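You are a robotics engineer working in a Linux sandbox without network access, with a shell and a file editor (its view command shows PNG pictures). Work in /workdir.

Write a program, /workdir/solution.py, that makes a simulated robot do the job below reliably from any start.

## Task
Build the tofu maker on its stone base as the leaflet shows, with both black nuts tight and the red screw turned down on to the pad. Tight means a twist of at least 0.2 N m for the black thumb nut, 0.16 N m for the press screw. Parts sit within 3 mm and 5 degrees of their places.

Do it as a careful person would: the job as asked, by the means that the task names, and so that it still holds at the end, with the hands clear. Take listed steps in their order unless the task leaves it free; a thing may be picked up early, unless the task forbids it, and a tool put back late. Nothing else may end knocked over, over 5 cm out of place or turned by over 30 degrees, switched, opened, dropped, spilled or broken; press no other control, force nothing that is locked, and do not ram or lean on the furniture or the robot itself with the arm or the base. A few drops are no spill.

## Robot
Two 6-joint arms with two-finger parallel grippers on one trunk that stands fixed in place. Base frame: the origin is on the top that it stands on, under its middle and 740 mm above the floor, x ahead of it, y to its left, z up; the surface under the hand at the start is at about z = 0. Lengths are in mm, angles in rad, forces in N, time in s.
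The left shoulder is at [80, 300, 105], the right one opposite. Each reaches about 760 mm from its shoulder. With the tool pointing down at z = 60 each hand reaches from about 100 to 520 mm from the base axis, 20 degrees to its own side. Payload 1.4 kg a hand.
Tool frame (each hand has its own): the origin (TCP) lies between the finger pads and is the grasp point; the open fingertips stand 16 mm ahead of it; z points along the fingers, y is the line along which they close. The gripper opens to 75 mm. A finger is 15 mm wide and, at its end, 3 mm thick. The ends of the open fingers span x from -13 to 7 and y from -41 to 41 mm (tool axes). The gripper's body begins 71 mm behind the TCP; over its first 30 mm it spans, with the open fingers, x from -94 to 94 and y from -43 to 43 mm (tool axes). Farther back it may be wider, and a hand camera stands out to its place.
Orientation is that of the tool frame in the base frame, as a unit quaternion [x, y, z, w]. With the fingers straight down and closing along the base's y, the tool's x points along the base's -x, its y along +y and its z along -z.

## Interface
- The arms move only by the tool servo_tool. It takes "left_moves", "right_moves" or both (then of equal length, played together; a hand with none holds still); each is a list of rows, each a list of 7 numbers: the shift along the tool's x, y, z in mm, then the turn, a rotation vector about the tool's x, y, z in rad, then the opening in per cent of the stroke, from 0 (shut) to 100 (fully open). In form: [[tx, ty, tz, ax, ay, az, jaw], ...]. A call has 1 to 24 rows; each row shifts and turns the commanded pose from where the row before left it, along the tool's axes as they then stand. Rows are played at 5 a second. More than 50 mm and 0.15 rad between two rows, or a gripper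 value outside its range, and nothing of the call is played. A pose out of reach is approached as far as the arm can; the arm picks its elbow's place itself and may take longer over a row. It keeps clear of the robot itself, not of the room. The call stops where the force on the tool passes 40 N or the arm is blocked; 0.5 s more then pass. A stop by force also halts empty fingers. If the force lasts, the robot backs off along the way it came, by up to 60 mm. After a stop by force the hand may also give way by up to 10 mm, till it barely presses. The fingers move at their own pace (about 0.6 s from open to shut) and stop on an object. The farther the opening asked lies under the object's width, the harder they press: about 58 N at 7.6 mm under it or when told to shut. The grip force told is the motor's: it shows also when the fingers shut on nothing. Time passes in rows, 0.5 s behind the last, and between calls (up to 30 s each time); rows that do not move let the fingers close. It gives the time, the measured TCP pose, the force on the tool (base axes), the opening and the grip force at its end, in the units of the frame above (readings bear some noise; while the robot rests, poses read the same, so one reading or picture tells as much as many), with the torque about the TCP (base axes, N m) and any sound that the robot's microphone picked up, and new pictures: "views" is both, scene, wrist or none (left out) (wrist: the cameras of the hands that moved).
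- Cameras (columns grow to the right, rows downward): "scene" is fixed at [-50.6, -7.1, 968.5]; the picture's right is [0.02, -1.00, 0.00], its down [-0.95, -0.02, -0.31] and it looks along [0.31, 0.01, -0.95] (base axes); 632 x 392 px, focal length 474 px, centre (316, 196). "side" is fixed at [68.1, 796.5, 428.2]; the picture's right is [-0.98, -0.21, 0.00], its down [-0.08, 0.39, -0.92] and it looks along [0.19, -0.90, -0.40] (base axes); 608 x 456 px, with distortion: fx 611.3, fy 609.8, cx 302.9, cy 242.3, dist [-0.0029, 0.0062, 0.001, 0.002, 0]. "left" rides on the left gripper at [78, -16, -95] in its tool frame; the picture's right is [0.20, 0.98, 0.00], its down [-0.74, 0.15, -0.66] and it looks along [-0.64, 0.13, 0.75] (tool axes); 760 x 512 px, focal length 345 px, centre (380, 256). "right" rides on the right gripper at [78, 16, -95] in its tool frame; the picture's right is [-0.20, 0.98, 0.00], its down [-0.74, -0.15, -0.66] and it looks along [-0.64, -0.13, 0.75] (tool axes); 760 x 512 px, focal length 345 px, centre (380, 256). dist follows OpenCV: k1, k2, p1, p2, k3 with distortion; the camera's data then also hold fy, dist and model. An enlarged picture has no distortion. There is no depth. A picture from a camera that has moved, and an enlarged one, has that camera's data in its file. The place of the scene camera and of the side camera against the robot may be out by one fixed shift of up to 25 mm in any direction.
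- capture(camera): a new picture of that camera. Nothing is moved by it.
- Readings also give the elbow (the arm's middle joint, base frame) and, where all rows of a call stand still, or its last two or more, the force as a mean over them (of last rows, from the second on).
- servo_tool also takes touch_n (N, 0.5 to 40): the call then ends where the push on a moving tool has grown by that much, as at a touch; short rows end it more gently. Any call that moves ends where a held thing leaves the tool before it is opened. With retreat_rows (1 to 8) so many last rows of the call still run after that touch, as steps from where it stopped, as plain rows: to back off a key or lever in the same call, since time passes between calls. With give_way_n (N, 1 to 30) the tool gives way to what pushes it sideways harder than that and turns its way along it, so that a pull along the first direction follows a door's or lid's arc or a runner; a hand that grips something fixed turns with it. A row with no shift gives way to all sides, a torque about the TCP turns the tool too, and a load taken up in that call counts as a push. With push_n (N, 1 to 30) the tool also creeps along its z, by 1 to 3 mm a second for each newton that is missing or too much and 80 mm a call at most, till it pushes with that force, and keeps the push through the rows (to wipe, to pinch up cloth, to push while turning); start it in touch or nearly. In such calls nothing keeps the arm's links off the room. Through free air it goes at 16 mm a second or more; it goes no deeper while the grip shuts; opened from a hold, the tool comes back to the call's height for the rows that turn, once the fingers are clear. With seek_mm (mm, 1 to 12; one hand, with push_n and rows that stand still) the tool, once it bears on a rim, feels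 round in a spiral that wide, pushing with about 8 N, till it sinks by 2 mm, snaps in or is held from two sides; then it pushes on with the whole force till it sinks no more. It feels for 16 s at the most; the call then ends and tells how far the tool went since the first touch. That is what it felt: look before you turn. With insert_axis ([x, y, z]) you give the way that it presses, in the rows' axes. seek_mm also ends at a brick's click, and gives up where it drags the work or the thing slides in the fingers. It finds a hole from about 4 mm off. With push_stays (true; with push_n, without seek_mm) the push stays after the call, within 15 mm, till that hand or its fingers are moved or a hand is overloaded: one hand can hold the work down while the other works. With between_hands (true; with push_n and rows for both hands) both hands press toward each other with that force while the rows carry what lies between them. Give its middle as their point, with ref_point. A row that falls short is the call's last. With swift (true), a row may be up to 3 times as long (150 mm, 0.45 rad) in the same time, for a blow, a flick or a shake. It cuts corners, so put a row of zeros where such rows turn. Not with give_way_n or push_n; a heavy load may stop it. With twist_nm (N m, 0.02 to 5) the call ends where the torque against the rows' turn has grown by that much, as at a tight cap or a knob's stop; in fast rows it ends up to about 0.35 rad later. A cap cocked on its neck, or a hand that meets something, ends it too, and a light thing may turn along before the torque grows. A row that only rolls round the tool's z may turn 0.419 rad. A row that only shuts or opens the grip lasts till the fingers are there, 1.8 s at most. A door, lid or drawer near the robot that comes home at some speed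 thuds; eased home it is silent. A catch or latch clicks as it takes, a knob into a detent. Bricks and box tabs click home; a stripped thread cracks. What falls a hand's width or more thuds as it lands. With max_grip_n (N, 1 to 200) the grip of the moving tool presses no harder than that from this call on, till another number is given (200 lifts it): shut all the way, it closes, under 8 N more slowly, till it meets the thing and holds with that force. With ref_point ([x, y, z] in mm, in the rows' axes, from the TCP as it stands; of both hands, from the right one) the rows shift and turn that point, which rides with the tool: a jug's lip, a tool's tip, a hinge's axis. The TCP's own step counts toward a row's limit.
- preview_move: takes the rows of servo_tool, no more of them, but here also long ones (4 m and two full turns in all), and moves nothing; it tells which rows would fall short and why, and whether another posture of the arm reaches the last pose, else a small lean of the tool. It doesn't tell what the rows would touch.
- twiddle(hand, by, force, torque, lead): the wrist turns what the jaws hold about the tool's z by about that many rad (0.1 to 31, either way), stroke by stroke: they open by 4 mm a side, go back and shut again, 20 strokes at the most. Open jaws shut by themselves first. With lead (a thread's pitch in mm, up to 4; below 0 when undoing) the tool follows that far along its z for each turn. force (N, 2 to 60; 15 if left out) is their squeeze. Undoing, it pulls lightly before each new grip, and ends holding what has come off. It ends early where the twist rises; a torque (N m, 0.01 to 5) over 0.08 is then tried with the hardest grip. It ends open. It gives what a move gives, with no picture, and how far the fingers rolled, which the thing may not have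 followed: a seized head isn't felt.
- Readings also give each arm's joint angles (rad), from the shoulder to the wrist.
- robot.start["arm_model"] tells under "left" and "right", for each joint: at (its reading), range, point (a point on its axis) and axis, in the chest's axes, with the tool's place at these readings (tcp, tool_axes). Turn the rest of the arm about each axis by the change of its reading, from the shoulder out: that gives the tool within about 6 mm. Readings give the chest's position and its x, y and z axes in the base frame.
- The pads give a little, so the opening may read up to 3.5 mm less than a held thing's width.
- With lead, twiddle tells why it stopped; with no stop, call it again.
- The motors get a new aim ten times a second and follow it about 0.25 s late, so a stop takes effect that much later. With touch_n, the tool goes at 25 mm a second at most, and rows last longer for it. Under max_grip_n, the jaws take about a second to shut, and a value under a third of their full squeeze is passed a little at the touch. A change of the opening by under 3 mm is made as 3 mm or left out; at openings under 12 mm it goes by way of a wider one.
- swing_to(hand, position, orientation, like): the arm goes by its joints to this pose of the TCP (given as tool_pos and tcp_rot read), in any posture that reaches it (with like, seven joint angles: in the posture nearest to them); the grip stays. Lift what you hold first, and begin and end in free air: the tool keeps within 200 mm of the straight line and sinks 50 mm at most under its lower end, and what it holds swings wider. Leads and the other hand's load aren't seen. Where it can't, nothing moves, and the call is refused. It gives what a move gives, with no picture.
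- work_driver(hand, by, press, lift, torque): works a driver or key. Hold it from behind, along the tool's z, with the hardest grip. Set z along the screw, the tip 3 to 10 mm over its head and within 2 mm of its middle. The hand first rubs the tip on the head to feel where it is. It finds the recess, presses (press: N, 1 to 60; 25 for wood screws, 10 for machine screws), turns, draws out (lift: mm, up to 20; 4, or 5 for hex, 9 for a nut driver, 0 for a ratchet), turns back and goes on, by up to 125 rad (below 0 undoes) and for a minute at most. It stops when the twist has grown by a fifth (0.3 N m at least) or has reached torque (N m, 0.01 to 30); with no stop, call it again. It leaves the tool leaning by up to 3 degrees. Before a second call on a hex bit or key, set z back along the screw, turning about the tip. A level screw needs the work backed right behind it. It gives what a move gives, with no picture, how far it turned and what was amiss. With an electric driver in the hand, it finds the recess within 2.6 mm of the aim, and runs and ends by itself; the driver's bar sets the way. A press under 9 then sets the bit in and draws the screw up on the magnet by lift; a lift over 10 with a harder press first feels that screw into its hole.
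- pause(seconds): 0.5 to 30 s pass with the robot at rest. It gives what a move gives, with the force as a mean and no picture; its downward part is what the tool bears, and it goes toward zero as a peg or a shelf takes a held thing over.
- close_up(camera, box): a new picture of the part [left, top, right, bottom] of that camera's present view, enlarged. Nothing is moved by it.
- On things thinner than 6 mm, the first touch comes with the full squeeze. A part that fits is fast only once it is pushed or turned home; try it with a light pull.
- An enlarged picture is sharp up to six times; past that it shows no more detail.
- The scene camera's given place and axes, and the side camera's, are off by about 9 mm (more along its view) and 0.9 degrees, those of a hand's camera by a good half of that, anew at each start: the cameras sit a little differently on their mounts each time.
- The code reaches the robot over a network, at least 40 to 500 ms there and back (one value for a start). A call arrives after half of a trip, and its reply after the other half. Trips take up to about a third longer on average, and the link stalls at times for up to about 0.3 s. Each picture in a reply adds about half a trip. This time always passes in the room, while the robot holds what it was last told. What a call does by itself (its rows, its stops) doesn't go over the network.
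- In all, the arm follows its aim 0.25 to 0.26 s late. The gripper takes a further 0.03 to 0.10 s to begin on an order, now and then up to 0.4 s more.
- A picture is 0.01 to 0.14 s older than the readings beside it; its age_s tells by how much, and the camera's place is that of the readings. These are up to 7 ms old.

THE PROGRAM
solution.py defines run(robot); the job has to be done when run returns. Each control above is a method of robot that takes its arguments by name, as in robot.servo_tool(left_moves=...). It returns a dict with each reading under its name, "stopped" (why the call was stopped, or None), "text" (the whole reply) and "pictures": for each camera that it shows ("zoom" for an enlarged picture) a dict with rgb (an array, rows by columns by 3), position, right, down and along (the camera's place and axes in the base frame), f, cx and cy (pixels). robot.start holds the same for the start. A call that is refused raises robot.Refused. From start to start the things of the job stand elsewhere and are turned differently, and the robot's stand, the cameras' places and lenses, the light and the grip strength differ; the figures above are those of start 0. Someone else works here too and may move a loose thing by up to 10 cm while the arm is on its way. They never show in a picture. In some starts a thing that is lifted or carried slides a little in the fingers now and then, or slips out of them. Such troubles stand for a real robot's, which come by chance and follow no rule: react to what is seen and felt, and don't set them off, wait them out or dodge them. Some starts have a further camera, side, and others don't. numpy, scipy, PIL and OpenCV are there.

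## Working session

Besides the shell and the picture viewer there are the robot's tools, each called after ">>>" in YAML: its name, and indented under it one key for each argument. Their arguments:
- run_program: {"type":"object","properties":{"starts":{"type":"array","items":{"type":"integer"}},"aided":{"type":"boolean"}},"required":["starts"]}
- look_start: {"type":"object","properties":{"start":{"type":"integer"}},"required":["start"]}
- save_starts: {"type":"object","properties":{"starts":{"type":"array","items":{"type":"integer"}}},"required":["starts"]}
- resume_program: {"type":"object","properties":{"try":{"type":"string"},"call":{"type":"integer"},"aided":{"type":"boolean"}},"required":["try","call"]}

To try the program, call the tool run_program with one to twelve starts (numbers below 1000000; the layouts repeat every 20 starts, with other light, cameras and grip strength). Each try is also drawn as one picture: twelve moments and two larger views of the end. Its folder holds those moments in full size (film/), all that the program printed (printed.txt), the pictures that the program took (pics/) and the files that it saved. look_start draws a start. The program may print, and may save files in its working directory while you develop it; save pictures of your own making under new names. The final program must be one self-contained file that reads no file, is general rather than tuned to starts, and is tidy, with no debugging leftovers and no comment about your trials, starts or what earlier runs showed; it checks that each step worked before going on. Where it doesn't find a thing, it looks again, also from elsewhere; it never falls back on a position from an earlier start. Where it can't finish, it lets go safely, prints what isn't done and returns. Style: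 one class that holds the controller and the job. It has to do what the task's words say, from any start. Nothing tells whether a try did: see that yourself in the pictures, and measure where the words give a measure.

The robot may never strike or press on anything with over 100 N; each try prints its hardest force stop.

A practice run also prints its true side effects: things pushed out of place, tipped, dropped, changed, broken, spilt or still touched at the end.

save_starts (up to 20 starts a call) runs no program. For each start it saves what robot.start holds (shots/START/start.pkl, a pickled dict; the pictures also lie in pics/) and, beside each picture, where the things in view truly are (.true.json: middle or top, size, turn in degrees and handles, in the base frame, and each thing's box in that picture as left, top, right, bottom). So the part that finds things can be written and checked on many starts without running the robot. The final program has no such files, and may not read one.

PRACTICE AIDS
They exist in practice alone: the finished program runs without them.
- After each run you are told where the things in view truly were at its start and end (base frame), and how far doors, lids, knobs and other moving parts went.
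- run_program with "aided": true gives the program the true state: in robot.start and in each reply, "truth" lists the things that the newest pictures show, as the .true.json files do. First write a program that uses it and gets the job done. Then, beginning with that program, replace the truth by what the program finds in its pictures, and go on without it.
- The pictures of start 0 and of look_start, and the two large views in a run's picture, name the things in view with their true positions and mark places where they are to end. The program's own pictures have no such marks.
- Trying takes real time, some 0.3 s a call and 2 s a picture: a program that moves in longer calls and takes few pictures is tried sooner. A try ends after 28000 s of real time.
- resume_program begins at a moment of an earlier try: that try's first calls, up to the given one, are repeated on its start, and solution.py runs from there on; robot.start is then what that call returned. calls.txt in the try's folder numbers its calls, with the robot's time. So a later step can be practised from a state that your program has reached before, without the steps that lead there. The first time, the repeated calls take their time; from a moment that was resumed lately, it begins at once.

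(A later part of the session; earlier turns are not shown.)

```bash
cd /workdir && cat src/g_core.py
```

```text
# ---------------------------------------------------------------- the controller and the job

EVERY_WAY = range(0, 360, 15)


def holding(width, height, entry, spins=(0, 180), leans=(0, 10, 20, 35), shifts=(0,), veers=(0,),
            free_at=0, home=4, gape=14, stir=10):
    """How a part is held and set in: its width, the TCP's height in it, how high over its place it first meets
    something, the turns that it looks the same after, the hand's leans, shifts and turns on it, how high over its place
    it is let go, under what height nothing can hold it up any more, how far the fingers open to let it go, and how
    widely it may be slid about on what holds it up."""
    grips = [(0.05 * abs(lean - leans[0]) + 0.02 * abs(shift - shifts[0]) + 0.5 * veer,
              flat_pose(0, 0, 0, veer * DEG) @ hand_pose((shift, 0, height), 0, lean * DEG))
             for veer in veers for lean in leans for shift in shifts]
    return SimpleNamespace(width=width, entry=entry, grips=grips, free_at=free_at, home=home, gape=gape, stir=stir,
                           spins=[flat_pose(0, 0, 0, spin * DEG) for spin in spins])


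HOLDS = {"plate": holding(60, 20, 9, leans=(0, -10, -18, 10, 30), shifts=(0, -12, -22)),
         "long wall": holding(12, 53, 12, leans=(0, 10, 20, 35, -10, -20), shifts=(0, 20, -20), home=3),
         "short wall": holding(12, 58, 60, leans=(15, 22, 30), shifts=(0, -10), free_at=4, home=7.5, gape=6, stir=4),
         "board": holding(22, 32, 12, home=5),
         "pad": holding(28, 20, 8, EVERY_WAY),
         "beam": holding(30, 20, 34, leans=(15, 22, 30, 37), shifts=(0, -30, 30, -60)),
         "nut": holding(25.5, 22, 14, EVERY_WAY, (30, 22, 40), (-5,), free_at=7, home=11),
         "screw": holding(39, 66, 34, range(0, 360, 60), (35, 28, 21, 43, 51), (-3,), (0, 30), free_at=9.5, home=14)}

# How a part that has fallen may be pinched: the width, the axis that the fingers close along, and the points between
# their tips. Then the sides (of SIDES) that it may be set down on, first the one from which it is set in.
PINCHES = {"plate": [(60, Y, [(x, 0, 6) for x in (0, 14, 28, 42, 53)]), (12, Z, [(0, 20, 6), (0, -20, 6), (44, 0, 6)])],
           "long wall": [(12, Y, [(x, 0, z) for x in (0, 35, 76) for z in (10, 50)]),
                         (60, Z, [(0, 0, 30), (38, 0, 30), (77, 0, 30)]), (17.5, X, [(76.25, 0, 44), (76.25, 0, 51)])],
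           "short wall": [(12, Y, [(x, 0, z) for x in (0, 52) for z in (10, 50)]),
                          (60, Z, [(0, 0, 30), (52, 0, 30)]), (61, X, [(0, 0, 12), (0, 0, 19)]),
                          (16.5, X, [(51.75, 0, 12), (51.75, 0, 19)])],
           "board": [(22, Y, [(0, 0, 24), (35, 0, 24), (64, 0, 22)]), (59, Y, [(0, 0, 6), (40, 0, 6)]),
                     (32, Z, [(35, 0, 16)]), (20, Z, [(64, 0, 22)])],
           "pad": [(28, Y, [(0, 0, 8), (0, 0, 11)]), (16, Z, [(0, 0, 8)])],
           "beam": [(30, Y, [(0, 0, 10), (40, 0, 10), (80, 0, 10)]), (20, Z, [(20, 0, 10), (70, 0, 10)])],
           "nut": [(25.5, Y, [(0, 0, 10.5)]), (16, Z, [(0, 0, 8)])],
           "screw": [(43.7, X, [(0, 0, 61)]), (39, Y, [(0, 0, 61)]), (9.4, X, [(0, 0, 38)])]}
RESTS = {"plate": [0], "long wall": [0, 1, 2, 5], "short wall": [0, 1, 2, 5], "board": [0], "pad": [0, 3], "beam": [0],
         "nut": [0, 3], "screw": [1]}
PINCH_GAPE, PINCH_SLANT = 9.0, 35.0


def hand_parts(tool, opening):
    """The fingers and the palm, as (shape, pose) pairs."""
    return [(FINGERS[side], tool @ pose(Y * side * opening / 2)) for side in (1, -1)] + [(PALM, tool)]


@cache
def pinches_of(kind):
    """The tool's poses in a part's frame that pinch it from any side, with their widths and how unsure they are."""
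    shape, found = SHAPES[kind], []
    for width, axis, points in PINCHES[kind]:
        across = np.c_[np.roll(axis, -1), axis, np.roll(axis, 1)]
        for point, angle, flip, depth in itertools.product(points, range(0, 360, 4), (0, np.pi), (-3, 0, 3, 7, 12)):
            grip = pose(point, across @ turn(Y * angle * DEG) @ turn(Z * flip)) @ pose(Z * (depth - 16))
            unsure = 12 / (depth + 5) + np.linalg.norm(point - shape.ball[0]) / 30 + 20 / width
            found.append((grip, width, unsure))
    return SimpleNamespace(**dict(zip(("grips", "widths", "unsure"), map(np.array, zip(*found)))))


@cache
def slides_on(kind, k):
    """Tells whether the open fingers get to one of a part's pinches without touching it."""
    grip, opening = pinches_of(kind).grips[k], pinches_of(kind).widths[k] + PINCH_GAPE
    return all(distance_between(SHAPES[kind], np.eye(4), shape, place, 3) > 1.5
               for back in (0, 15, PINCH_SLANT) for shape, place in hand_parts(grip @ pose(-Z * back), opening))


def awkwardness(tools, widths):
    """How far from upright and how near to the table the hand is at many poses; infinite where that will not do."""
    up, height = tools[..., 2, :3], tools[..., 2, 3]
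    tips = height + 16 * up[..., 2] - 7 * np.abs(up[..., 0]) - (widths / 2 + 7) * np.abs(up[..., 1])
    body = height + (up @ HAND_CORNERS.T).min(-1)
    cost = 3 * (1 + up[..., 2]) + 10 * np.abs(up[..., 1]) + 2 / np.maximum(tips, 1) + 30 / np.maximum(body, 1)
    return np.where((tips > 1) & (body > 4) & (np.abs(up[..., 1]) < 0.5) & (up[..., 2] < -0.3), cost, np.inf)


# A thread's pitch, the squeeze (N) that runs it down, and the twist (N m) that it is tightened to.
THREADS = {"nut": SimpleNamespace(pitch=1.25, squeeze=25, tight=0.35),
           "screw": SimpleNamespace(pitch=3.0, squeeze=12, tight=0.32)}

KIT = ["base", "beam", "board", "plate", "long wall", "long wall", "short wall", "short wall", "screw", "pad", "nut", "nut"]

# Where on the table parts are looked for, and the spots that the hands look at when one is not found.
WORKSPACE = ((60, -380), (560, 430))
LOOKOUTS = [(300, 320), (340, 140), (190, 140), (200, -40), (400, -60), (300, -250), (450, 130), (190, -180)]
PARKS = {hand: hand_pose((290, side * 370, 225), side * 10 * DEG, 22 * DEG) for hand, side in (("left", 1), ("right", -1))}

# The share of a thing's edges that a picture must show: to go on believing in it, and to take it as found.
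SEEN, FOUND = 0.42, 0.56
MAST = new_frame(np.eye(4), None, hull_shape(box_corners((-55, -55, 0), (55, 55, 100)), box_corners((-80, -30, 0), (30, 30, 400))))
LEVEL = spread(3, 3, 0.2, 0.3, 0.3, 2)
ON_TABLE = spread(0.15, 0.15, 0.02, 0.02, 0.02, 0.08)
IN_HAND = spread(0.4, 0.1, 0.4, 0.15, 0.6, 0.15)


class Trouble(Exception):
    """A step cannot be finished."""


class TofuBuilder:
    def __init__(self, robot):
        self.robot = robot
        self.cov = np.zeros((0, 0))
        self.draws = np.random.default_rng(0)
        self.things = []
        self.lost = []
        self.holders = []
        self.fences = []
        self.failed = []
        self.first_scene, self.first_known = None, []
        self.arms = [new_arm(robot.start, hand) for hand in ("left", "right")]
        self.left, self.right = self.arms
        for arm in self.arms:
            self.enrol(arm, np.diag(ERROR_SIGMA ** 2))
        self.scene = new_frame(camera_pose(robot.start["pictures"]["scene"]))
        self.enrol(self.scene, spread(11, 11, 15, 0.7, 0.7, 0.7))
        self.note(robot.start)

    # ------------------------------------------------------------ what is believed
    # One Kalman filter holds the arms' errors, the scene camera's pose and the poses of all things.

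    def enrol(self, owner, cov):
        owner.block = slice(len(self.cov), len(self.cov) + len(cov))
        self.cov = block_diag(self.cov, cov)

    def loosen(self, owner, cov):
        self.cov[owner.block, owner.block] += cov

    def add_thing(self, kind, place, cov):
        thing = new_frame(place, None, SHAPES[kind], 0.5)
        vars(thing).update(kind=kind, placed=False, share=0.0, misses=0, fall=None, checked=False,
                           hold=None, levels=[0.0])
        self.enrol(thing, cov)
        self.things.append(thing)
        return thing

    def named(self, kind, placed=None):
        return [thing for thing in self.things if thing.kind == kind and placed in (None, thing.placed)]

    def relocate(self, thing, place, cov, parent=None):
        """Starts a thing's estimate afresh."""
        thing.local, thing.parent = place, parent
        self.cov[thing.block, :] = self.cov[:, thing.block] = 0
        self.loosen(thing, cov)

    def tie(self, thing, place, play):
        """Starts a thing's estimate afresh at a place on the base, which holds it there within some play."""
        base = self.named("base")[0]
        effect = carrier(inverse(base.local) @ place)
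        thing.local = place
        self.cov[thing.block, :] = effect @ self.cov[base.block, :]
        self.cov[:, thing.block] = self.cov[:, base.block] @ effect.T
        self.loosen(thing, play)

    def note(self, reply):
        """Takes in the readings of a reply."""
        for arm in self.arms:
            read = read_joints(reply, arm.hand)
            angles = solve_joints(arm.linkage, read_pose(reply, arm.hand), read)
            angles = read if angles is None else angles
            change = angles - arm.angles
            arm.angles, arm.way = angles, np.clip(arm.way + change / (0.12 * DEG), -1, 1)
            kept = np.ones(len(arm.error))
            kept[PLAY] = np.exp(-np.abs(change) / (2 * DEG) - 0.15 * (np.abs(change).max() > 1e-5))
            self.cov[arm.block, :] *= kept[:, None]
            self.cov[:, arm.block] *= kept
            self.loosen(arm, np.diag((1 - kept ** 2) * ERROR_SIGMA ** 2 + np.abs(change).max() * ERROR_DRIFT ** 2))
            set_error(arm, arm.error * kept)
            arm.opening = reply[arm.hand + "_opening"]
            arm.force, arm.torque = (np.array(reply[arm.hand + key]) for key in ("_wrist_force", "_ft_torque"))
            for finger, side in zip(arm.fingers, (1, -1)):
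                finger.local = pose(Y * side * arm.opening / 2)

    def view_of(self, picture, camera):
        return new_view(picture, camera, [part for arm in self.arms for part in arm.fingers + [arm.palm]])

    def effect_on(self, frames):
        """How the frames' poses change with the filter's state."""
        effect = np.zeros((6 * len(frames), len(self.cov)))
        for i, frame in enumerate(frames):
            arm = next((arm for arm in self.arms if arm.tool is frame), None)
            effect[6 * i:6 * i + 6, (arm or frame).block] = error_effect(arm) if arm else np.eye(6)
        return effect

    def match(self, views, bodies, eye, start, search=0.0, widest=10):
        """The best fit of bodies to views from a start; with search, also from that many sigmas off. Changes nothing."""
        frames, blockers = [eye] + bodies, self.things
        homes = [frame.local for frame in frames]
        effect = self.effect_on(frames)
        prior = effect @ self.cov @ effect.T + 1e-10 * np.eye(len(effect))
        best = None
        others = likely_steps(views[0], bodies, blockers, frames, prior * search ** 2, self.draws) if search else []
        for start in [start] + others:
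            for frame, home, step in zip(frames, homes, np.resize(start, (len(frames), 6))):
                frame.local = nudged(home, step)
            cov = fit(views, bodies, blockers, frames, prior, 4 if start.any() else widest, homes)
            shares, amounts = np.array([support(look_for(views, [body], blockers, 3)) for body in bodies]).T
            moved = np.concatenate([between(home, frame.local) for home, frame in zip(homes, frames)])
            merit = np.sqrt(amounts) @ np.maximum(shares - 0.3, 0) - 0.02 * moved @ np.linalg.solve(prior, moved)
            if best is None or merit > best.merit:
                best = SimpleNamespace(merit=merit, shares=shares, amounts=amounts, moved=moved, cov=cov,
                                       prior=prior, effect=effect)
        for frame, home in zip(frames, homes):
            frame.local = home
        return best

    def observe(self, views, widest=10):
        """Fits the things to one camera's views and updates the belief; gives the things that are where expected."""
        eye = views[0].frame.parent or views[0].frame
        lying = [thing for thing in self.things if thing.parent is None and thing.fall is None]
        bodies = [thing for thing in lying if sum(outline(view, thing, self.things).weight.sum() for view in views) > 4]
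        for thing in lying:
            thing.share = 0.0
            self.loosen(thing, ON_TABLE)
        if not bodies:
            return []
        found = self.match(views, bodies, eye, np.zeros(6), 0, widest)
        unsure = np.sqrt(np.diag(found.prior)[3:6]).max() > 1 * DEG
        if unsure or np.average(found.shares, weights=found.amounts + 1e-6) < 0.55:
            found = self.match(views, bodies, eye, found.moved, 1.2 if unsure else 2.5)
        if eye is not self.scene and found.shares.max() > FOUND:
            for body, share in zip(bodies, found.shares):
                body.misses = 0 if share > SEEN else body.misses + (share < 0.25)
        while True:
            for body, share in zip(bodies, found.shares):
                body.share = share
            if found.shares.min() >= SEEN:
                break
            keep = found.shares >= min(SEEN, found.shares.min() + 0.15)
            bodies = [body for body, kept in zip(bodies, keep) if kept]
            if not bodies:
                return []
            found = self.match(views, bodies, eye, found.moved.reshape(-1, 6)[np.r_[True, keep]])
        gain = np.linalg.solve(found.prior, found.effect @ self.cov).T
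        self.cov += gain @ (found.cov - found.prior) @ gain.T
        self.cov = (self.cov + self.cov.T) / 2
        self.correct(gain @ found.moved)
        return bodies

    def trial_fit(self, views, thing, start, prior, widest=10):
        """How well a thing alone fits views from a start, and where. Changes nothing."""
        home, thing.local = thing.local, start
        blockers = [body for body in self.things if body is not thing] + [thing]
        cov = fit(views, [thing], blockers, [thing], prior, widest)
        share, amount = support(look_for(views, [thing], blockers, 3))
        place, thing.local = thing.local, home
        return SimpleNamespace(share=share, amount=amount, place=place, cov=cov)

    def track(self, arm):
        """Fits what a hand holds to its newest picture; searches farther where it has slid in the fingers."""
        thing = arm.held
        best = self.trial_fit([arm.view], thing, thing.local, thing.slack + carried(IN_HAND, thing.local))
        if best.share < thing.usual - 0.07:
            prior = carried(spread(3, 0.5, 3, 1, 4, 1), thing.local)
            slides = [pose((x, 0, z), turn(Y * tip * DEG)) for x in (-7, 0, 7) for z in (-6, 0, 6, 12) for tip in (-10, 0, 10)]
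            slid = max((self.trial_fit([arm.view], thing, slide @ thing.local, prior) for slide in slides), key=lambda t: t.share)
            best = slid if slid.share > max(best.share + 0.04, FOUND) else best
        if best.share >= SEEN:
            thing.local, thing.slack = best.place, best.cov
        thing.share = best.share
        thing.usual += 0.5 * (max(thing.share, 0.6) - thing.usual)

    def correct(self, step):
        for frame in self.things + [self.scene]:
            frame.local = nudged(frame.local, step[frame.block])
        for arm in self.arms:
            set_error(arm, arm.error + step[arm.block])

    def calibrate(self, arm):
        """Finds how the hand camera sits on its mount, from the open fingers in its first picture."""
        views = [new_view(self.robot.start["pictures"][arm.hand], arm.camera)]
        mount, prior = arm.camera.local, spread(4, 4, 8, 0.35, 0.35, 0.35)
        trials = []
        for shift in [np.zeros(3)] + [way * axis for axis in np.diag([5.0, 5, 10]) for way in (1, -1)]:
            arm.camera.local = nudged(mount, np.r_[shift, 0, 0, 0])
            fit(views, arm.fingers, [], [arm.camera], prior, 12, [mount])
            trials.append((support(look_for(views, arm.fingers, [], 3))[0], arm.camera.local))
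        share, arm.camera.local = max(trials, key=lambda trial: trial[0])
        if share < SEEN:
            raise Trouble("the %s camera does not show the fingers" % arm.hand)

    # ------------------------------------------------------------ moving

    def play(self, arm, aims, rest=0, look=False, **options):
        """Sends joint aims to the robot as rows, then rest rows that stand still; tells whether the twist stopped it."""
        poses = [arm.command]
        for aim in aims:
            goal = arm.command if aim is None else forward(arm.linkage, aim)[0]
            poses += straight(poses[-1], goal, 45.0, 0.145)
        poses += poses[-1:] * rest
        rows = [[*map(float, between(a, b)), float(100 * arm.jaw / STROKE)] for a, b in zip(poses, poses[1:])]
        for first in range(0, len(rows), 24):
            last = min(first + 24, len(rows))
            views = {"views": "wrist"} if look and last == len(rows) else {}
            reply = self.robot.servo_tool(**{arm.hand + "_moves": rows[first:last]}, **views, **options)
            arm.command = poses[last]
            self.note(reply)
            stopped = reply["stopped"] or ("out of reach" if "approached as far as" in reply["text"] else None)
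            if stopped:
                arm.command = read_pose(reply, arm.hand)
                if "the measured one" not in reply["text"]:
                    arm.command = nearest_on(poses[first:last + 1], arm.command)
            if arm.held and ("left the tool" in reply["text"] or arm.opening < arm.held.hold.width - 6):
                self.forget(self.release(arm, 0))
                raise Trouble("the %s slipped out of the %s hand" % (self.lost[-1].kind, arm.hand))
            if stopped and "twist_nm" in options and "torque" in stopped:
                return True
            if stopped:
                raise Trouble("the %s arm was stopped: %s" % (arm.hand, stopped))
        if look:
            arm.view = self.view_of(reply["pictures"][arm.hand], arm.camera)
            if arm.held:
                self.track(arm)
            self.observe([arm.view])
        return False

    def release(self, arm, fall):
        """Notes that what a hand held is free, and may have fallen that far; gives the thing."""
        thing, arm.held = arm.held, None
        self.relocate(thing, world(thing), spread(3, 3, 3, 3, 3, 3))
        thing.fall = fall
        return thing

    def follow(self, arm, path, pace=30.0, look=False, free=True):
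        """Moves along a path of joint readings. In free air, learns how far the joints rest from their aims."""
        start = arm.angles
        aims = aims_for(arm, paced(arm, path, pace))
        self.play(arm, aims, rest=1 if look else 0, look=look)
        if free:
            learn_lag(arm, start, aims[-1], path[-1] - path[-2])

    def glide(self, arm, goal, pace=20.0, **options):
        """Moves the tool straight to a true pose."""
        path = path_through(arm, straight(arm.tool.local, goal), arm.angles)
        if path is None:
            raise Trouble("a pose is out of the %s arm's reach" % arm.hand)
        self.follow(arm, path, pace, **options)

    def look(self, arm):
        self.play(arm, [], rest=1, look=True)

    def set_jaw(self, arm, opening, rest=1, **options):
        arm.jaw = opening
        self.play(arm, [], rest=1 + rest, **options)

    # ------------------------------------------------------------ keeping clear

    def clearance(self, arm, angles, opening, skip=None, load=None, limit=30.0, floor=-99.0):
        """How near hand, wrist and load come to anything, the arm's own foot and a floor included, up to the limit."""
        T = true_pose(arm, angles)
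        parts = hand_parts(T, opening) + [(arm.lens.shape, T)] + ([(load.shape, T @ load.local)] if load else [])
        joints = apply(arm.foot, forward(arm.linkage, angles)[1])
        limbs = np.vstack([np.linspace(joints[2], joints[3], 7), joints[4:]])
        skins = [apply(place, shape.skin) for shape, place in parts]
        skin, foot = np.vstack(skins), joints[0] * (1, 1, 0)
        limit = min(limit, np.vstack(skins[2:])[:, 2].min(), skin[:, 2].min() - floor, np.hypot(*skins[2].T[:2]).min() - 78,
                    distance_to_line(skin, foot, foot + Z * joints[1, 2]) - 64, distance_to_line(skin, *joints[1:3]) - 50)
        for body in self.things + self.holders + self.fences + [MAST]:
            if body.parent is None and body is not skip:
                limit = distance_to(body.shape, apply(inverse(body.local), limbs), limit + 45) - 45
                for shape, place in parts:
                    limit = distance_between(body.shape, body.local, shape, place, limit)
        return limit

    def lifted(self, arm, place, height, near):
        """The readings with the tool straight above a pose, leaning outward no more than it has to."""
        outward = unit((place[:3, 3] - arm.linkage.point[0]) * (1, 1, 0))
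        for margin in (min(3 * DEG, joint_room(arm, near) - 0.3 * DEG), 0.0):
            for lean in np.arange(0, 60, 4) * DEG:
                goal = pose((*place[:2, 3], height), turn(cross(outward, Z) * lean) @ place[:3, :3])
                angles = angles_for(arm, goal, near, margin)
                if angles is not None:
                    return angles
        return None

    def rise(self, arm, angles, height):
        """The path straight up from a posture, or None."""
        place, path = true_pose(arm, angles), [angles]
        for level in np.arange(height, place[2, 3] + 5, -20.0)[::-1]:
            path.append(self.lifted(arm, place, level, path[-1]))
            if path[-1] is None:
                return None
        return path

    def lift(self, arm, by, look=False):
        path = self.rise(arm, arm.angles, arm.tool.local[2, 3] + by)
        if path is None:
            raise Trouble("the %s hand cannot rise" % arm.hand)
        self.follow(arm, np.array(path), 10, look)

    def floor(self):
        """The height that a hand keeps above on its way: that of the tallest thing whose place may be unknown."""
        known = any(np.trace(self.cov[base.block, base.block][:2, :2]) < 8 ** 2 for base in self.named("base"))
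        return 70.0 if known else POST_TOP + 8

    def route(self, arm, goal, opening):
        """The three legs of a clear way to the goal readings: up, across and down, as low as can be; or None."""
        ends = [true_pose(arm, angles)[2, 3] for angles in (arm.angles, goal)]
        best = (-np.inf, None)
        for height in [0] + list(np.arange(max(ends), 340, 25.0)):
            up, down = self.rise(arm, arm.angles, height), self.rise(arm, goal, height)
            if up and down:
                count = int(np.abs(down[-1] - up[-1]).max() / (2.5 * DEG)) + 2
                across = list(np.linspace(up[-1], down[-1], count))
                least = 18.0
                for angles in across[::-1]:
                    least = self.clearance(arm, angles, opening, None, arm.held, least, self.floor())
                    if least < best[0] + 1:
                        break
                if least >= best[0] + 1:
                    best = (least, (up, across, down[::-1]))
                if least >= 17:
                    break
        return best[1] if best[0] >= 3 else None

    def go(self, arm, goal, jaw=None, look=False):
        """Goes to a true pose by a clear way, setting the fingers once it has risen."""
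        angles, jaw = angles_for(arm, goal), arm.jaw if jaw is None else jaw
        if angles is None:
            raise Trouble("a pose is out of the %s arm's reach" % arm.hand)
        legs = self.route(arm, angles, max(arm.opening, jaw))
        if legs is None and goal is not PARKS[arm.hand]:
            self.park(arm)
            legs = self.route(arm, angles, max(arm.opening, jaw))
        if legs is None:
            raise Trouble("the %s arm finds no clear way" % arm.hand)
        for leg, last in zip(legs, (False, len(legs[2]) < 2, True)):
            if len(leg) > 1:
                self.follow(arm, np.array([arm.angles] + leg[1:]), 25.0 if arm.held else 35.0, look and last)
            arm.jaw = jaw

    def park(self, arm):
        if np.linalg.norm(PARKS[arm.hand][:3, 3] - arm.tool.local[:3, 3]) > 40:
            self.go(arm, PARKS[arm.hand])

    def travel(self, arm, goal, jaw=None):
        """Parks the other hand, goes to a true pose and looks."""
        self.park(self.right if arm is self.left else self.left)
        self.go(arm, goal, jaw, look=True)
```

```bash
cd /workdir && cat src/h_find.py
```

```text
    # ------------------------------------------------------------ finding and checking

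    def missing(self):
        kinds = list(KIT)
        for thing in self.things:
            kinds.remove(thing.kind)
        return kinds

    def forget(self, thing):
        self.things = [other for other in self.things if other is not thing]
        self.lost.append(thing)

    def scene_view(self):
        """The scene camera's whole view, put together from four enlarged pictures."""
        high, wide = (size // 2 for size in self.robot.start["pictures"]["scene"]["rgb"].shape[:2])
        tiles = [[self.robot.close_up(camera="scene", box=[x, y, x + wide, y + high])["pictures"]["zoom"]
                  for x in (0, wide)] for y in (0, high)]
        whole = np.vstack([np.hstack([tile["rgb"] for tile in row]) for row in tiles])
        return self.view_of(dict(tiles[0][0], rgb=whole), self.scene)

    def overlaps(self, kind, place):
        """Tells whether a part at a place would stand in or on a known thing."""
        sunk = shifted(place, -Z * 3)
        return any(distance_between(other.shape, other.local, SHAPES[kind], sunk, 0) < -1.5
                   for other in self.things if other.parent is None)

    def best_guess(self, view, table, kind, guesses):
        """The guess that fits a view best as a part of a kind, if any is good enough."""
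        body, best = new_frame(None, None, SHAPES[kind], 0.5), (0, None)
        for guess in itertools.islice((guess for guess in guesses if not self.overlaps(kind, guess)), 7):
            trial = self.trial_fit([view], body, guess, spread(3, 3, 2, 0.5, 0.5, 3), 6)
            colour, bare = top_colour(view, table, trial.place, kind)
            merit = trial.share + 0.3 * colour + 0.2 * bare
            log("   guess", kind, trial.place[:3, 3], "%.2f %.0f %.2f %.2f" % (trial.share, trial.amount, colour, bare))
            if trial.share > 0.48 and trial.amount > 5 and colour > 0.45 and merit > max(best[0], 0.8):
                best = (merit, best[1]) if self.overlaps(kind, trial.place) else (merit, trial.place)
        return best[1]

    def discover(self, view):
        """Looks in a view for the parts that are missing, and takes those found into the belief."""
        table, count = table_tint(view), len(self.things)
        for kind in dict.fromkeys(self.missing()) if table is not None else []:
            foot, unsure, tilt = (7, 4, 1.2) if kind in HOLDERS else (0, 0.1, 0.05)
            guesses = top_guesses(view, table, kind, foot, *WORKSPACE)
            while kind in self.missing():
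                place = self.best_guess(view, table, kind, guesses)
                if place is None:
                    break
                self.add_thing(kind, levelled(place, foot), spread(30, 30, unsure, tilt, tilt, 6))
        if len(self.things) > count:
            self.observe([view], 3)
            self.things = self.things[:count] + [thing for thing in self.things[count:] if thing.share >= SEEN]

    def viewpoints(self, arm, place, earlier):
        """Poses from which a hand's camera sees a place from aslant, each with a cost. That is higher from afar, along
        the place's axes, and from the side of an earlier view."""
        target = place[:3, 3]
        out, used = target - arm.linkage.point[0], [unit(world(view.frame)[:3, 3] - target) for view in earlier]
        for veer, lean, side, up in itertools.product(np.arange(-75, 76, 15) * DEG, (12, 22, 32), (0, -0.5, 0.5), (0.25, 0.1, 0.4)):
            tool = hand_pose((0, 0, 0), np.arctan2(out[1], out[0]) + veer, lean * DEG)
            camera = tool @ arm.camera.local
            back = camera[:3, :3] @ -unit((side, -up, 1))
            cost = (abs(veer) + 1.5 * abs(wrap(yaw_of(tool) - yaw_of(place) - 45 * DEG, 90 * DEG)) + lean / 200 + 2 * abs(side)
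                    + 0.2 * abs(up - 0.25) + sum(5 * max(0.9 - np.linalg.norm(back - way), 0) for way in used))
            for distance in range(200, 401, 20):
                goal = shifted(tool, target + back * distance - camera[:3, 3])
                if goal[2, 3] > self.floor() + 25:
                    yield cost + distance / 60 + 3 * ((arm is self.left) != (target[1] > -100)), arm, goal

    def view_from_aslant(self, place, earlier=()):
        """Looks at a place, if it can be with the hand on its side of the table; gives the view."""
        options = [option for arm in self.arms for option in self.viewpoints(arm, place, earlier)]
        for _, arm, goal in sorted(options, key=lambda option: option[0]):
            angles = angles_for(arm, goal, None, 5 * DEG)
            if angles is not None and self.clearance(arm, angles, STROKE, None, None, 18, self.floor()) >= 18:
                self.travel(arm, goal, 45)
                return arm.view
        raise Trouble("no hand can get a view of a place")

    def search(self):
        """Looks from more and more places till all parts are found."""
        for arm in self.arms:
            self.park(arm)
        self.first_scene = self.scene_view()
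        self.discover(self.first_scene)
        self.first_scene = frozen(self.first_scene)
        for spot in self.draws.permutation(LOOKOUTS):
            if not self.missing():
                break
            view = self.view_from_aslant(flat_pose(*spot, 20, self.draws.uniform(0, np.pi / 2)))
            self.discover(self.scene_view())
            self.discover(view)
        if self.missing():
            raise Trouble("not found: " + ", ".join(self.missing()))

    def refit(self, views, thing, fall):
        """The best fit of a thing in views, anywhere near its last place or up to so far under it."""
        top = thing.local
        starts = [shifted(top, -Z * depth) for depth in np.linspace(0, fall, int(abs(fall) / 5) + 1)]
        trials = [self.trial_fit(views, thing, start, spread(2, 2, 2, 1.5, 1.5, 2), 6) for start in starts]
        if max(trial.share for trial in trials) < 0.68:
            for start in starts[::-2]:
                thing.local = start
                for step in likely_steps(views[-1], [thing], self.things, [thing], spread(8, 8, 3, 4, 3, 6), self.draws, 3):
                    trials.append(self.trial_fit(views, thing, nudged(start, step), spread(3, 3, 3, 3, 3, 3), 5))
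        thing.local = top
        best = max(trials, key=lambda trial: np.sqrt(trial.amount) * (trial.share - 0.35))
        log("INSPECT", thing.kind, "%.2f %.0f" % (best.share, best.amount), d6(gap(top, best.place)), [round(float(t.share), 2) for t in trials])
        return best

    def settled(self, views, thing, free):
        """A fit as good as the free one with the thing level at a height that it may rest at, or None."""
        for start in (levelled(free.place, height) for height in thing.levels):
            miss = gap(start, free.place)
            if abs(miss[2]) < 4.5 and np.linalg.norm(miss[3:]) < 6 * DEG:
                trial = self.trial_fit(views, thing, start, LEVEL, 6)
                log("  level", "%.2f" % trial.share, d6(miss))
                if trial.share > free.share - 0.04:
                    return trial
        return None

    def inspect(self, thing):
        """Looks at a thing that was let go, fell or was not seen, and fits it afresh; gives the view that shows it.
        Forgets the thing if it is not there."""
        fall, views = min(thing.fall, thing.local[2, 3]), []
        while len(views) < 3:
            view = self.view_from_aslant(shifted(thing.local @ pose(thing.shape.ball[0] * 0.7), -Z * fall / 2), views)
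            views.append(frozen(view))
            free = self.refit(views, thing, fall)
            level = self.settled(views, thing, free)
            best = level or free
            if best.share > (FOUND - 0.04 if len(views) > 1 else FOUND + 0.06 if level else 1):
                thing.placed = thing.placed and self.sits(best.place, thing.kind, thing.local, 4)
                self.relocate(thing, best.place, LEVEL if level else spread(2, 2, 1, 1, 1, 2))
                thing.fall, thing.misses, thing.checked = None, 0, True
                self.observe([view], 3)
                return view
        if thing.placed and support(look_for(views, [thing], self.things, 3))[0] > 0.3:
            thing.fall, thing.misses = None, 0
        else:
            self.forget(thing)
        return None

    def known(self):
        return [(thing.kind, world(thing)) for thing in self.things]

    def marked(self, view, kind):
        """A view kept as it is now, with its evidence for a part of a kind."""
        view = frozen(view)
        view.evidence = colour_evidence(view, kind, self.known())
        return view

    def changes(self, kind):
        """The scene camera's view with its evidence for a part of a kind; what looks as it did at first is none."""
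        for arm in self.arms:
            self.park(arm)
        scene = self.marked(self.scene_view(), kind)
        once = covered(scene, [(SHAPES[kind], place) for other, place in self.first_known if other == kind])
        stale = unchanged(scene, self.first_scene) & ~once
        scene.evidence[stale] = np.where(covered(scene, [(thing.shape, thing.local) for thing in self.things]), 0, -0.5)[stale]
        scene.evidence[covered(scene, [(limbs_of(arm), np.eye(4)) for arm in self.arms])] = 0
        return scene

    def hunt(self, views, sharp, thing, region, hints=()):
        """Fits of a part, however it lies, to the colours in views and to the edges in the sharp ones; the best first."""
        def tried(start):
            trial = self.trial_fit(sharp, thing, start, spread(3, 3, 3, 6, 6, 6), 8)
            trial.colour = colour_score(views, thing.shape, trial.place[None])[0]
            trial.merit = np.sqrt(trial.amount * max(trial.colour + 0.1, 0)) * max(trial.share - 0.3, 0.02)
            log("   hunt", trial.place[:3, 3], trial.place[:3, 2], "%.2f %.0f %.2f" % (trial.share, trial.amount, trial.colour))
            return trial

        starts = likely_poses(views, thing.shape, region, self.draws, 12 if thing.shape.ball[1] > 30 else 24)
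        trials = sorted(map(tried, starts + list(hints)), key=lambda trial: -trial.merit)
        trials += [tried(flipped(thing.shape, trial.place)) for trial in trials[:3]]
        return sorted(trials, key=lambda trial: -trial.merit)

    def follow_lead(self, scene, thing, lead):
        """Looks from three sides for a lost part that may lie at a pose or near it; gives its fit, or None."""
        views, hints, best = [], [lead], None
        for reach in (130, 40, 30):
            spot = apply(hints[0], thing.shape.ball[0])
            try:
                views.append(self.marked(self.view_from_aslant(pose(spot), views), thing.kind))
            except Trouble:
                break
            region = spot[:2] + np.array([[-1], [1]]) * (thing.shape.ball[1] + reach)
            best, *others = self.hunt([scene] + views, views, thing, region, hints)
            log("LEAD", len(views), best.place[:3, 3], best.place[:3, 2], "%.2f %.0f %.2f" % (best.share, best.amount, best.colour))
            if best.colour < 0.05 or best.share < 0.35 and best.colour < 0.2:
                return None
            hints = [trial.place for trial in [best] + others[:3]]
        if len(views) < 2 or best.share < FOUND - 0.04:
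            return None
        if thing.kind in ("plate", "beam") and best.place[2, 2] < 0:
            best.place = flipped(thing.shape, best.place)
        return self.settled(views, thing, best) or best

    def leads(self, scene, thing):
        """Poses to look at for a lost part: where the scene camera shows its like, where it was last, then all over."""
        table, middle = table_tint(scene), thing.shape.ball[0]
        guesses = [] if table is None else top_guesses(scene, table, thing.kind, 0, *WORKSPACE)
        upright, leads = self.best_guess(scene, table, thing.kind, guesses), []
        for trial in self.hunt([scene], [scene], thing, WORKSPACE, [] if upright is None else [upright]):
            if trial.colour > 0.05 and all(np.linalg.norm(apply(trial.place - lead, middle)) > 60 for lead in leads):
                leads.append(trial.place)
        spots = [thing.local[:2, 3], *sorted(LOOKOUTS, key=lambda spot: np.linalg.norm(spot - thing.local[:2, 3]))]
        return leads[:3] + [flat_pose(*spot, 10) for spot in spots]

    def recover(self, thing):
        """Finds a part that fell or was moved."""
        scene = self.changes(thing.kind)
        for lead in self.leads(scene, thing):
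            best = self.follow_lead(scene, thing, lead)
            if best:
                self.relocate(thing, best.place, spread(2, 2, 1, 1, 1, 2))
                thing.fall, thing.misses, thing.checked, thing.placed = None, 0, True, False
                self.lost = [other for other in self.lost if other is not thing]
                self.things.append(thing)
                return
        raise Trouble("the %s is not found" % thing.kind)

    def confirm(self, thing, share):
        """Makes sure that the newest picture shows a thing where it is believed to be."""
        if thing.share < share:
            thing.fall = 0
            raise Trouble("the %s is not seen where it was" % thing.kind)

    def mark_surroundings(self):
        """Notes what raised parts stand in, and fences off the table beyond the kit, where other things stand."""
        for thing in self.things:
            place = levelled(thing.local, 0)
            known = any(np.linalg.norm(holder.local[:3, 3] - place[:3, 3]) < 15 for holder in self.holders)
            if thing.kind in HOLDERS and 3 < thing.local[2, 3] < 16 and thing.local[2, 2] > 0.99 and not known:
                self.holders.append(new_frame(place, None, HOLDERS[thing.kind]))
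        first, now = (np.vstack([apply(place, SHAPES[kind].skin) for kind, place in known]).max(0)
                      for known in (self.first_known, self.known()))
        far, side, _ = np.maximum(first, now - (10, 25, 0))
        front = [(far + x, y, z) for x, z in ((22, 0), (300, 0), (170, 265), (300, 265)) for y in (-400, 700)]
        self.fences = [new_frame(np.eye(4), None, hull_shape(front, box_corners((120, side + 40, 0), (far, side + 200, 75))))]

    def take_stock(self):
        """Frees the hands, and makes sure of every part whose place is in doubt."""
        for arm in self.arms:
            if arm.held:
                self.put_back(arm)
        for thing in list(self.things):
            if thing.misses >= 3 and thing.fall is None:
                thing.fall = 0
            if thing.fall is not None:
                self.inspect(thing)
        while self.lost:
            self.recover(self.lost[0])
        self.mark_surroundings()

    def survey(self):
        """Finds the kit, and learns from it how far off each arm's readings are."""
        self.search()
        self.view_from_aslant(self.on_base(0, 0, 50))
        walls = self.named("long wall") + self.named("short wall")
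        self.view_from_aslant(pose(np.mean([wall.local[:3, 3] for wall in walls], axis=0) + Z * 30, walls[0].local[:3, :3]))
        self.first_known = self.known()
```

```bash
cd /workdir && cat src/i_handle.py
```

```text
    # ------------------------------------------------------------ choosing holds

    def cost_at(self, arm, tool, opening, thing, rises, bound=np.inf, slant=0.0):
        """How cramped the hand and its joints are at heights above a pose, and how often that has failed; infinite
        where that passes a bound."""
        path = [None]
        for rise in rises:
            path.append(angles_for(arm, backed(tool, rise, slant), path[-1], 2.5 * DEG))
            if path[-1] is None:
                return np.inf
        cost = 15 * DEG / min(joint_room(arm, angles) for angles in path[1:])
        cost += 6 * sum(np.linalg.norm(gap(tool, tried) * (1, 1, 1, 60, 60, 60)) < 15 for tried in self.failed)
        for angles in path[1:]:
            room = self.clearance(arm, angles, opening, thing, None, 14.0) if cost < bound else 0
            if room < 1.5:
                return np.inf
            cost += 12 / room - 12 / 14
        return cost

    def ways_to_hold(self, arm, thing, place, grips, final=False):
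        """For each of the grips that will do with a thing at a place: the least cost, and the turn and opening for it."""
        spec, ways = HOLDS[thing.kind], {}
        rises = np.linspace(spec.free_at + 1, spec.entry + 8, 4) if final else (1, 12, 25, 50)
        for gape in [spec.gape - 2] if final else [18, 9]:
            opening = min(STROKE, spec.width + gape)
            for k in [k for k in grips if k not in ways]:
                least, (awkward, grip) = np.inf, spec.grips[k]
                for spin in spec.spins:
                    tool = place @ spin @ grip
                    level = abs(tool[2, 1]) < 10 * DEG and awkwardness(shifted(tool, Z), opening) < np.inf
                    cost = self.cost_at(arm, tool, opening, thing, rises, least) if level else np.inf
                    if cost < least:
                        least = cost
                        ways[k] = SimpleNamespace(cost=cost + awkward / 2 + 3 * (gape == 9), spin=spin, opening=opening)
        return ways

    @staticmethod
    def best_hold(thing, takes, puts):
        """The best grip among those that do both for taking and for putting, or None."""
        spec = HOLDS[thing.kind]
        holds = [SimpleNamespace(cost=takes[k].cost + puts[k].cost, grip=spec.grips[k][1], width=spec.width, slant=0.0,
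                                 take=takes[k].spin, put=puts[k].spin, opening=takes[k].opening)
                 for k in takes if k in puts]
        return min(holds, key=lambda hold: hold.cost, default=None)

    def free_spots(self, thing, spots):
        """Those of some poses on the table that are free, each with a cost; the roomiest and nearest first."""
        free = []
        for spot in spots:
            room, (x, y) = 40.0, spot[:2, 3]
            for body in self.things + self.holders + self.fences + [MAST]:
                if body is not thing and room > 12:
                    room = distance_between(body.shape, body.local, thing.shape, spot, room)
            if room > 12:
                free.append((np.hypot(x - 60, abs(y) + 300) / 100 + max(200 - x, 0) / 30 + 20 / room, spot))
        return sorted(free, key=lambda entry: entry[0])

    def plan_ferry(self, taker, thing, puts):
        """The arm, hold and spot that best bring an upright thing to where a hand can take it on, or None."""
        every, plans = range(len(HOLDS[thing.kind].grips)), []
        bringers = [(arm, self.ways_to_hold(arm, thing, thing.local, every)) for arm in self.arms]
        bringers = [(arm, takes) for arm, takes in bringers if takes]
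        if not bringers or thing.kind == "screw":
            return None
        yaws = np.arange(0, 180, 30) * DEG if len(HOLDS[thing.kind].spins) == 2 else [0.0]
        spots = [flat_pose(x, y, 0, yaw) for x in range(150, 421, 20) for y in range(-160, 141, 20) for yaw in yaws]
        for cost, spot in self.free_spots(thing, spots)[:200]:
            taking = self.best_hold(thing, self.ways_to_hold(taker, thing, spot, puts), puts)
            for arm, takes in bringers if taking else []:
                hold = self.best_hold(thing, takes, self.ways_to_hold(arm, thing, spot, takes))
                if hold:
                    plans.append(SimpleNamespace(cost=cost + taking.cost + hold.cost, arm=arm, hold=hold, spot=spot @ hold.put))
            if len(plans) >= 12:
                break
        return min(plans, key=lambda plan: plan.cost, default=None)

    def plan_turn(self, taker, thing, puts):
        """The first of the fewest moves that bring a thing, however it lies, to where a hand can take it on, or None."""
        kind, pinches, spins = thing.kind, pinches_of(thing.kind), np.array(HOLDS[thing.kind].spins)
        rests = [pose(-Z * (thing.shape.skin @ SIDES[k][2]).min(), SIDES[k]) for k in RESTS[kind]]
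        places = [flat_pose(x, y, 0, yaw) for x, y, yaw in self.draws.uniform((185, -210, 0), (440, 230, 2 * np.pi), (700, 3))]
        spots = [self.free_spots(thing, [place @ rest for place in places])[:200] for rest in rests]
        at_rest = np.array([awkwardness(rest @ pinches.grips, pinches.widths) for rest in rests])

        @cache
        def ahead(moves):
            """For each rest and pinch, how awkward it is at best to go on from there in so many more moves."""
            if moves:
                return at_rest + (at_rest + pinches.unsure + ahead(moves - 1).min(0)).min(1, keepdims=True)
            return np.where(np.arange(len(rests))[:, None] == 0, at_rest, np.inf)

        def cost_of(arm, k, place, bound):
            opening = pinches.widths[k] + PINCH_GAPE
            return self.cost_at(arm, place @ pinches.grips[k], opening, thing, (4, 15, 35, 55), bound, PINCH_SLANT)

        @cache
        def goes_on(rest, n, moves):
            spot = spots[rest][n][1]
            if moves:
                return any(takes(spot, moves - 1, 30, 7))
            return any(way.cost < 15 for way in self.ways_to_hold(taker, thing, spot, puts).values())

        @cache
        def put(a, k, moves):
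            """A spot where an arm can leave the thing from a pinch, so many moves from the end; its cost first."""
            costs = ((cost + cost_of(self.arms[a], k, spot, 9), rest, n) for rest in np.flatnonzero(ahead(moves)[:, k] < np.inf)
                     for n, (cost, spot) in enumerate(spots[rest]))
            fitting = sorted(itertools.islice((entry for entry in costs if entry[0] < np.inf), 8))
            return next(((cost, spots[rest][n][1]) for cost, rest, n in fitting if goes_on(rest, n, moves)), None)

        def takes(place, moves, tries, bound):
            costs = awkwardness(place @ spins[:, None] @ pinches.grips, pinches.widths) + pinches.unsure + ahead(moves).min(0)
            order = np.argsort(costs * self.draws.uniform(1, 1.5, costs.shape), axis=None)[:np.isfinite(costs).sum()]
            options = ((s, k) for s, k in zip(*np.unravel_index(order, costs.shape)) if slides_on(kind, k))
            for (s, k), (a, arm) in itertools.product(itertools.islice(options, tries), enumerate(self.arms)):
                cost = costs[s, k] + cost_of(arm, k, place @ spins[s], bound)
                if cost < np.inf and put(a, k, moves):
                    width = pinches.widths[k]
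                    hold = SimpleNamespace(grip=pinches.grips[k], take=spins[s], width=width, opening=width + PINCH_GAPE,
                                           slant=PINCH_SLANT)
                    yield SimpleNamespace(cost=cost + put(a, k, moves)[0], arm=arm, hold=hold, spot=put(a, k, moves)[1])

        for moves in range(3):
            plans = list(itertools.islice(takes(thing.local, moves, 600, np.inf), 6))
            if plans:
                log("turn plan", moves, [round(float(plan.cost), 1) for plan in plans])
                return min(plans, key=lambda plan: plan.cost)
        return None

    # ------------------------------------------------------------ picking and placing

    def steer(self, arm, wanted, within, tries=3):
        """Looks and corrects till the tool is near the pose that wanted() gives: within (level mm, upright mm, deg).
        Gives how many times that it is still off."""
        for attempt in range(tries + 1):
            miss = gap(arm.tool.local, wanted())
            off = (np.array([np.hypot(*miss[:2]), abs(miss[2]), np.linalg.norm(miss[3:]) / DEG]) / within).max()
            if off < 1 or attempt == tries:
                return off
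            self.glide(arm, wanted(), 12, look=True)

    def pick(self, arm, thing, hold):
        """Takes a thing and lifts it."""
        def over(rise):
            return backed(thing.local @ hold.take @ hold.grip, rise, hold.slant)

        sure = SEEN if thing.checked else FOUND - 0.06
        self.failed.append(over(0))
        self.travel(arm, over(50), hold.opening)
        self.confirm(thing, sure)
        self.steer(arm, partial(over, 25), (3, 4, 2))
        self.confirm(thing, sure)
        if self.steer(arm, partial(over, -1 if hold.slant else 0), (2, 2, 1.5), 5) > 2.3:
            thing.fall = 0
            raise Trouble("the fingers do not get down round the " + thing.kind)
        self.set_jaw(arm, 0, rest=2, max_grip_n=200)
        if not -4.5 < arm.opening - hold.width < 5:
            self.set_jaw(arm, hold.opening, rest=2)
            thing.fall = 0
            raise Trouble("the fingers do not close on the " + thing.kind)
        self.failed.pop()
        thing.hold, thing.origin = hold, thing.local @ hold.take
        thing.checked, thing.levels = False, [0.0, SLAB_TOP, thing.local[2, 3]]
        slide = between(np.eye(4), inverse(arm.tool.local) @ thing.origin @ hold.grip) * (1, 0, 1, 0, 1, 0)
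        in_hand = nudged(np.eye(4), slide) @ inverse(hold.grip)
        self.relocate(thing, in_hand, ON_TABLE, arm.tool)
        thing.slack, thing.usual = carried(spread(1.2, 0.5, 1.2, 1, 2, 1), in_hand), 0.75
        arm.held = thing
        self.lift(arm, 35, look=True)

    def tool_for(self, arm, goal, rise=0.0):
        """The tool's pose that brings what it holds to a goal, or that far above it."""
        return shifted(goal @ inverse(arm.held.local), Z * rise)

    def offset_from(self, arm, goal):
        return world(arm.held)[:3, 3] - goal[:3, 3]

    def relax(self, arm):
        """Takes the strain off the arm where it stands."""
        self.play(arm, [slack_aim(arm, arm.angles)], rest=1)

    def let_go(self, arm, gape, fall):
        """Opens the fingers and rises; what was held may sink by so much. Gives the thing."""
        self.relax(arm)
        thing = self.release(arm, fall)
        self.set_jaw(arm, min(STROKE, arm.opening + gape), rest=2)
        if thing.hold.slant:
            self.glide(arm, arm.tool.local @ pose(-Z * thing.hold.slant), 8)
        self.lift(arm, 30)
        return thing

    def sink(self, arm, goal, end):
        """Lowers what is held in short steps till it is that high over its goal or rests on something."""
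        heights = [np.inf, np.inf, self.offset_from(arm, goal)[2]]
        while end + 0.5 < heights[-1] < heights[-3] - 2.5:
            self.glide(arm, self.tool_for(arm, goal, max(heights[-1] - 4.5, end - 3)), 3, free=False)
            heights.append(self.offset_from(arm, goal)[2])

    def bear(self, arm, goal, shifts, load):
        """Aims what is held at level shifts from its goal, bearing down on whatever holds it up with a load (N)."""
        centre = self.tool_for(arm, goal, self.offset_from(arm, goal)[2])
        path = path_through(arm, [shifted(centre, np.r_[shift, 0]) for shift in shifts], arm.angles)
        if path is None:
            raise Trouble("a pose is out of the %s arm's reach" % arm.hand)
        self.play(arm, aims_for(arm, path[1:] + strain(arm, world(arm.held)[:3, 3], -Z * load)))

    def work_in(self, arm, goal, home, widest):
        """Slides what is held round widening circles about its goal; tells whether it sank on the way."""
        aim, level = np.split(self.offset_from(arm, goal()), [2])
        centre, radius, spots, angle = np.zeros(2), 4.0, [], np.arctan2(-aim[1], -aim[0]) - np.pi / 4
        while radius <= widest:
            angles = angle + np.arange(7) * np.pi / 12
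            arc = centre + radius * np.c_[np.cos(angles), np.sin(angles)]
            arc += np.maximum(1 - np.arange(7) / 4, 0)[:, None] * (aim - arc[0])
            self.bear(arm, goal(), arc[1:], 3.0)
            aim, angle, offset = arc[-1], angles[-1], self.offset_from(arm, goal())
            log("   stir", radius, centre, aim, d6(gap(goal(), world(arm.held))), arm.force)
            spots.append(offset[:2])
            if offset[2] < max(home, level - 5):
                return True
            if len(spots) == 4:
                centre, radius, spots = np.clip(centre - 1.3 * np.mean(spots, axis=0), -7, 7), radius + 1.5, []
                self.look(arm)
        return False

    def lower(self, arm, goal, entry, end, home):
        """Lowers what is held from above the height entry to the height end over the place that goal() gives. It is in
        once it is under the height home."""
        if arm.held.kind not in THREADS:
            arm.held.levels.append(goal()[2, 3])
        self.travel(arm, self.tool_for(arm, goal(), entry + 14))
        if SLAB_TOP - 5 < goal()[2, 3] < SLAB_TOP + 5:
            self.confirm(self.named("base")[0], 0.3)
        widest, height, dodge = HOLDS[arm.held.kind].stir, entry, np.zeros(6)
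        for _ in range(40 // widest):
            self.steer(arm, lambda: self.tool_for(arm, nudged(goal(), dodge), height + 4), (1.2, 2.5, 1))
            for _ in range(8):
                self.sink(arm, nudged(goal(), dodge), end)
                self.look(arm)
                log("   sunk", d6(gap(goal(), world(arm.held))), arm.force)
                if self.offset_from(arm, goal())[2] < home:
                    return
                if not self.work_in(arm, goal, home, widest):
                    break
            height = self.offset_from(arm, goal())[2] + 2
            dodge = self.draws.uniform(-1, 1, 6) * (1.5, 0.5, 0, 0, 2 * DEG, 0.3 * DEG)
            self.glide(arm, self.tool_for(arm, goal(), height + 8), 8, look=True)
            if any(thing.placed and thing.misses >= 3 for thing in self.things):
                break
        raise Trouble("the %s does not go in" % arm.held.kind)

    def stand_down(self, arm, place, entry=3):
        """Sets what is held at a place where it stands free."""
        self.lower(arm, lambda: place, entry, 0, 4)
        thing = self.let_go(arm, min(14, arm.held.hold.opening - arm.held.hold.width), 1)
        if self.inspect(thing) is None:
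            raise Trouble("the %s is not where it was set down" % thing.kind)

    def put_back(self, arm):
        origin = arm.held.origin
        self.stand_down(arm, origin, HOLDS[arm.held.kind].entry if origin[2, 3] > 3 else 3)

    def plan_fetch(self, thing, goal):
        """The next move toward setting a thing at a goal, by the left hand if it can; the last move has no spot."""
        for arm in self.arms:
            place = self.facing(arm, goal, 0, 0) if thing.kind in THREADS else goal
            puts = self.ways_to_hold(arm, thing, place, range(len(HOLDS[thing.kind].grips)), final=True)
            hold = self.best_hold(thing, self.ways_to_hold(arm, thing, thing.local, puts), puts)
            if hold:
                return SimpleNamespace(arm=arm, hold=hold, spot=None)
            move = puts and (self.plan_ferry(arm, thing, puts) or self.plan_turn(arm, thing, puts))
            if move:
                return move
        thing.fall = 0
        raise Trouble("no hand can get at the " + thing.kind)

    def fetch(self, thing, goal):
        """Takes a thing with a hand that can set it at a goal, by way of spots on the table if need be."""
        for _ in range(5):
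            move = self.plan_fetch(thing, goal)
            log("MOVE", thing.kind, move.arm.hand, move.hold.width, move.hold.slant, move.hold.grip[:3, 3], None if move.spot is None else (move.spot[:3, 3], move.spot[:3, 2]))
            self.pick(move.arm, thing, move.hold)
            if move.spot is None:
                return move.arm
            self.stand_down(move.arm, move.spot)
        raise Trouble("the %s does not come to lie within reach" % thing.kind)

    @staticmethod
    def sits(actual, kind, place, within=2.6):
        """Tells whether a pose of a part is at a place, by so many mm and a few degrees."""
        misses = [gap(place @ spin, actual) for spin in HOLDS[kind].spins[:2]]
        if len(HOLDS[kind].spins) > 2:
            misses = [np.r_[misses[0][:3], cross(Z, actual[:3, 2])]]
        return any(max(np.hypot(*miss[:2]), abs(miss[2])) < within and np.linalg.norm(miss[3:]) < 4 * DEG for miss in misses)

    def set_in(self, thing, place):
        """Fetches a part, sets it at the place that place() gives, and checks that it sits there."""
        if self.sits(thing.local, thing.kind, place()):
            return
        arm = self.fetch(thing, place())
        spec, put = HOLDS[thing.kind], thing.hold.put
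        self.lower(arm, lambda: place() @ put, spec.entry, spec.free_at, spec.home)
        for _ in range(2):
            offset = self.offset_from(arm, place())
            if np.hypot(*offset[:2]) > 1.2:
                self.glide(arm, self.tool_for(arm, place() @ put, offset[2]), 3, free=False)
        view = self.inspect(self.let_go(arm, spec.gape, max(self.offset_from(arm, place())[2], 0) + 1))
        log("SET", thing.kind, d6(gap(place() @ put, thing.local)))
        if view is None or not self.sits(thing.local, thing.kind, place()):
            raise Trouble("the %s does not sit in its place" % thing.kind)
        self.tie(thing, place() @ put, spread(0.7, 0.7, 0.2, 0.3, 0.15, 0.5))
        self.observe([view], 3)
```

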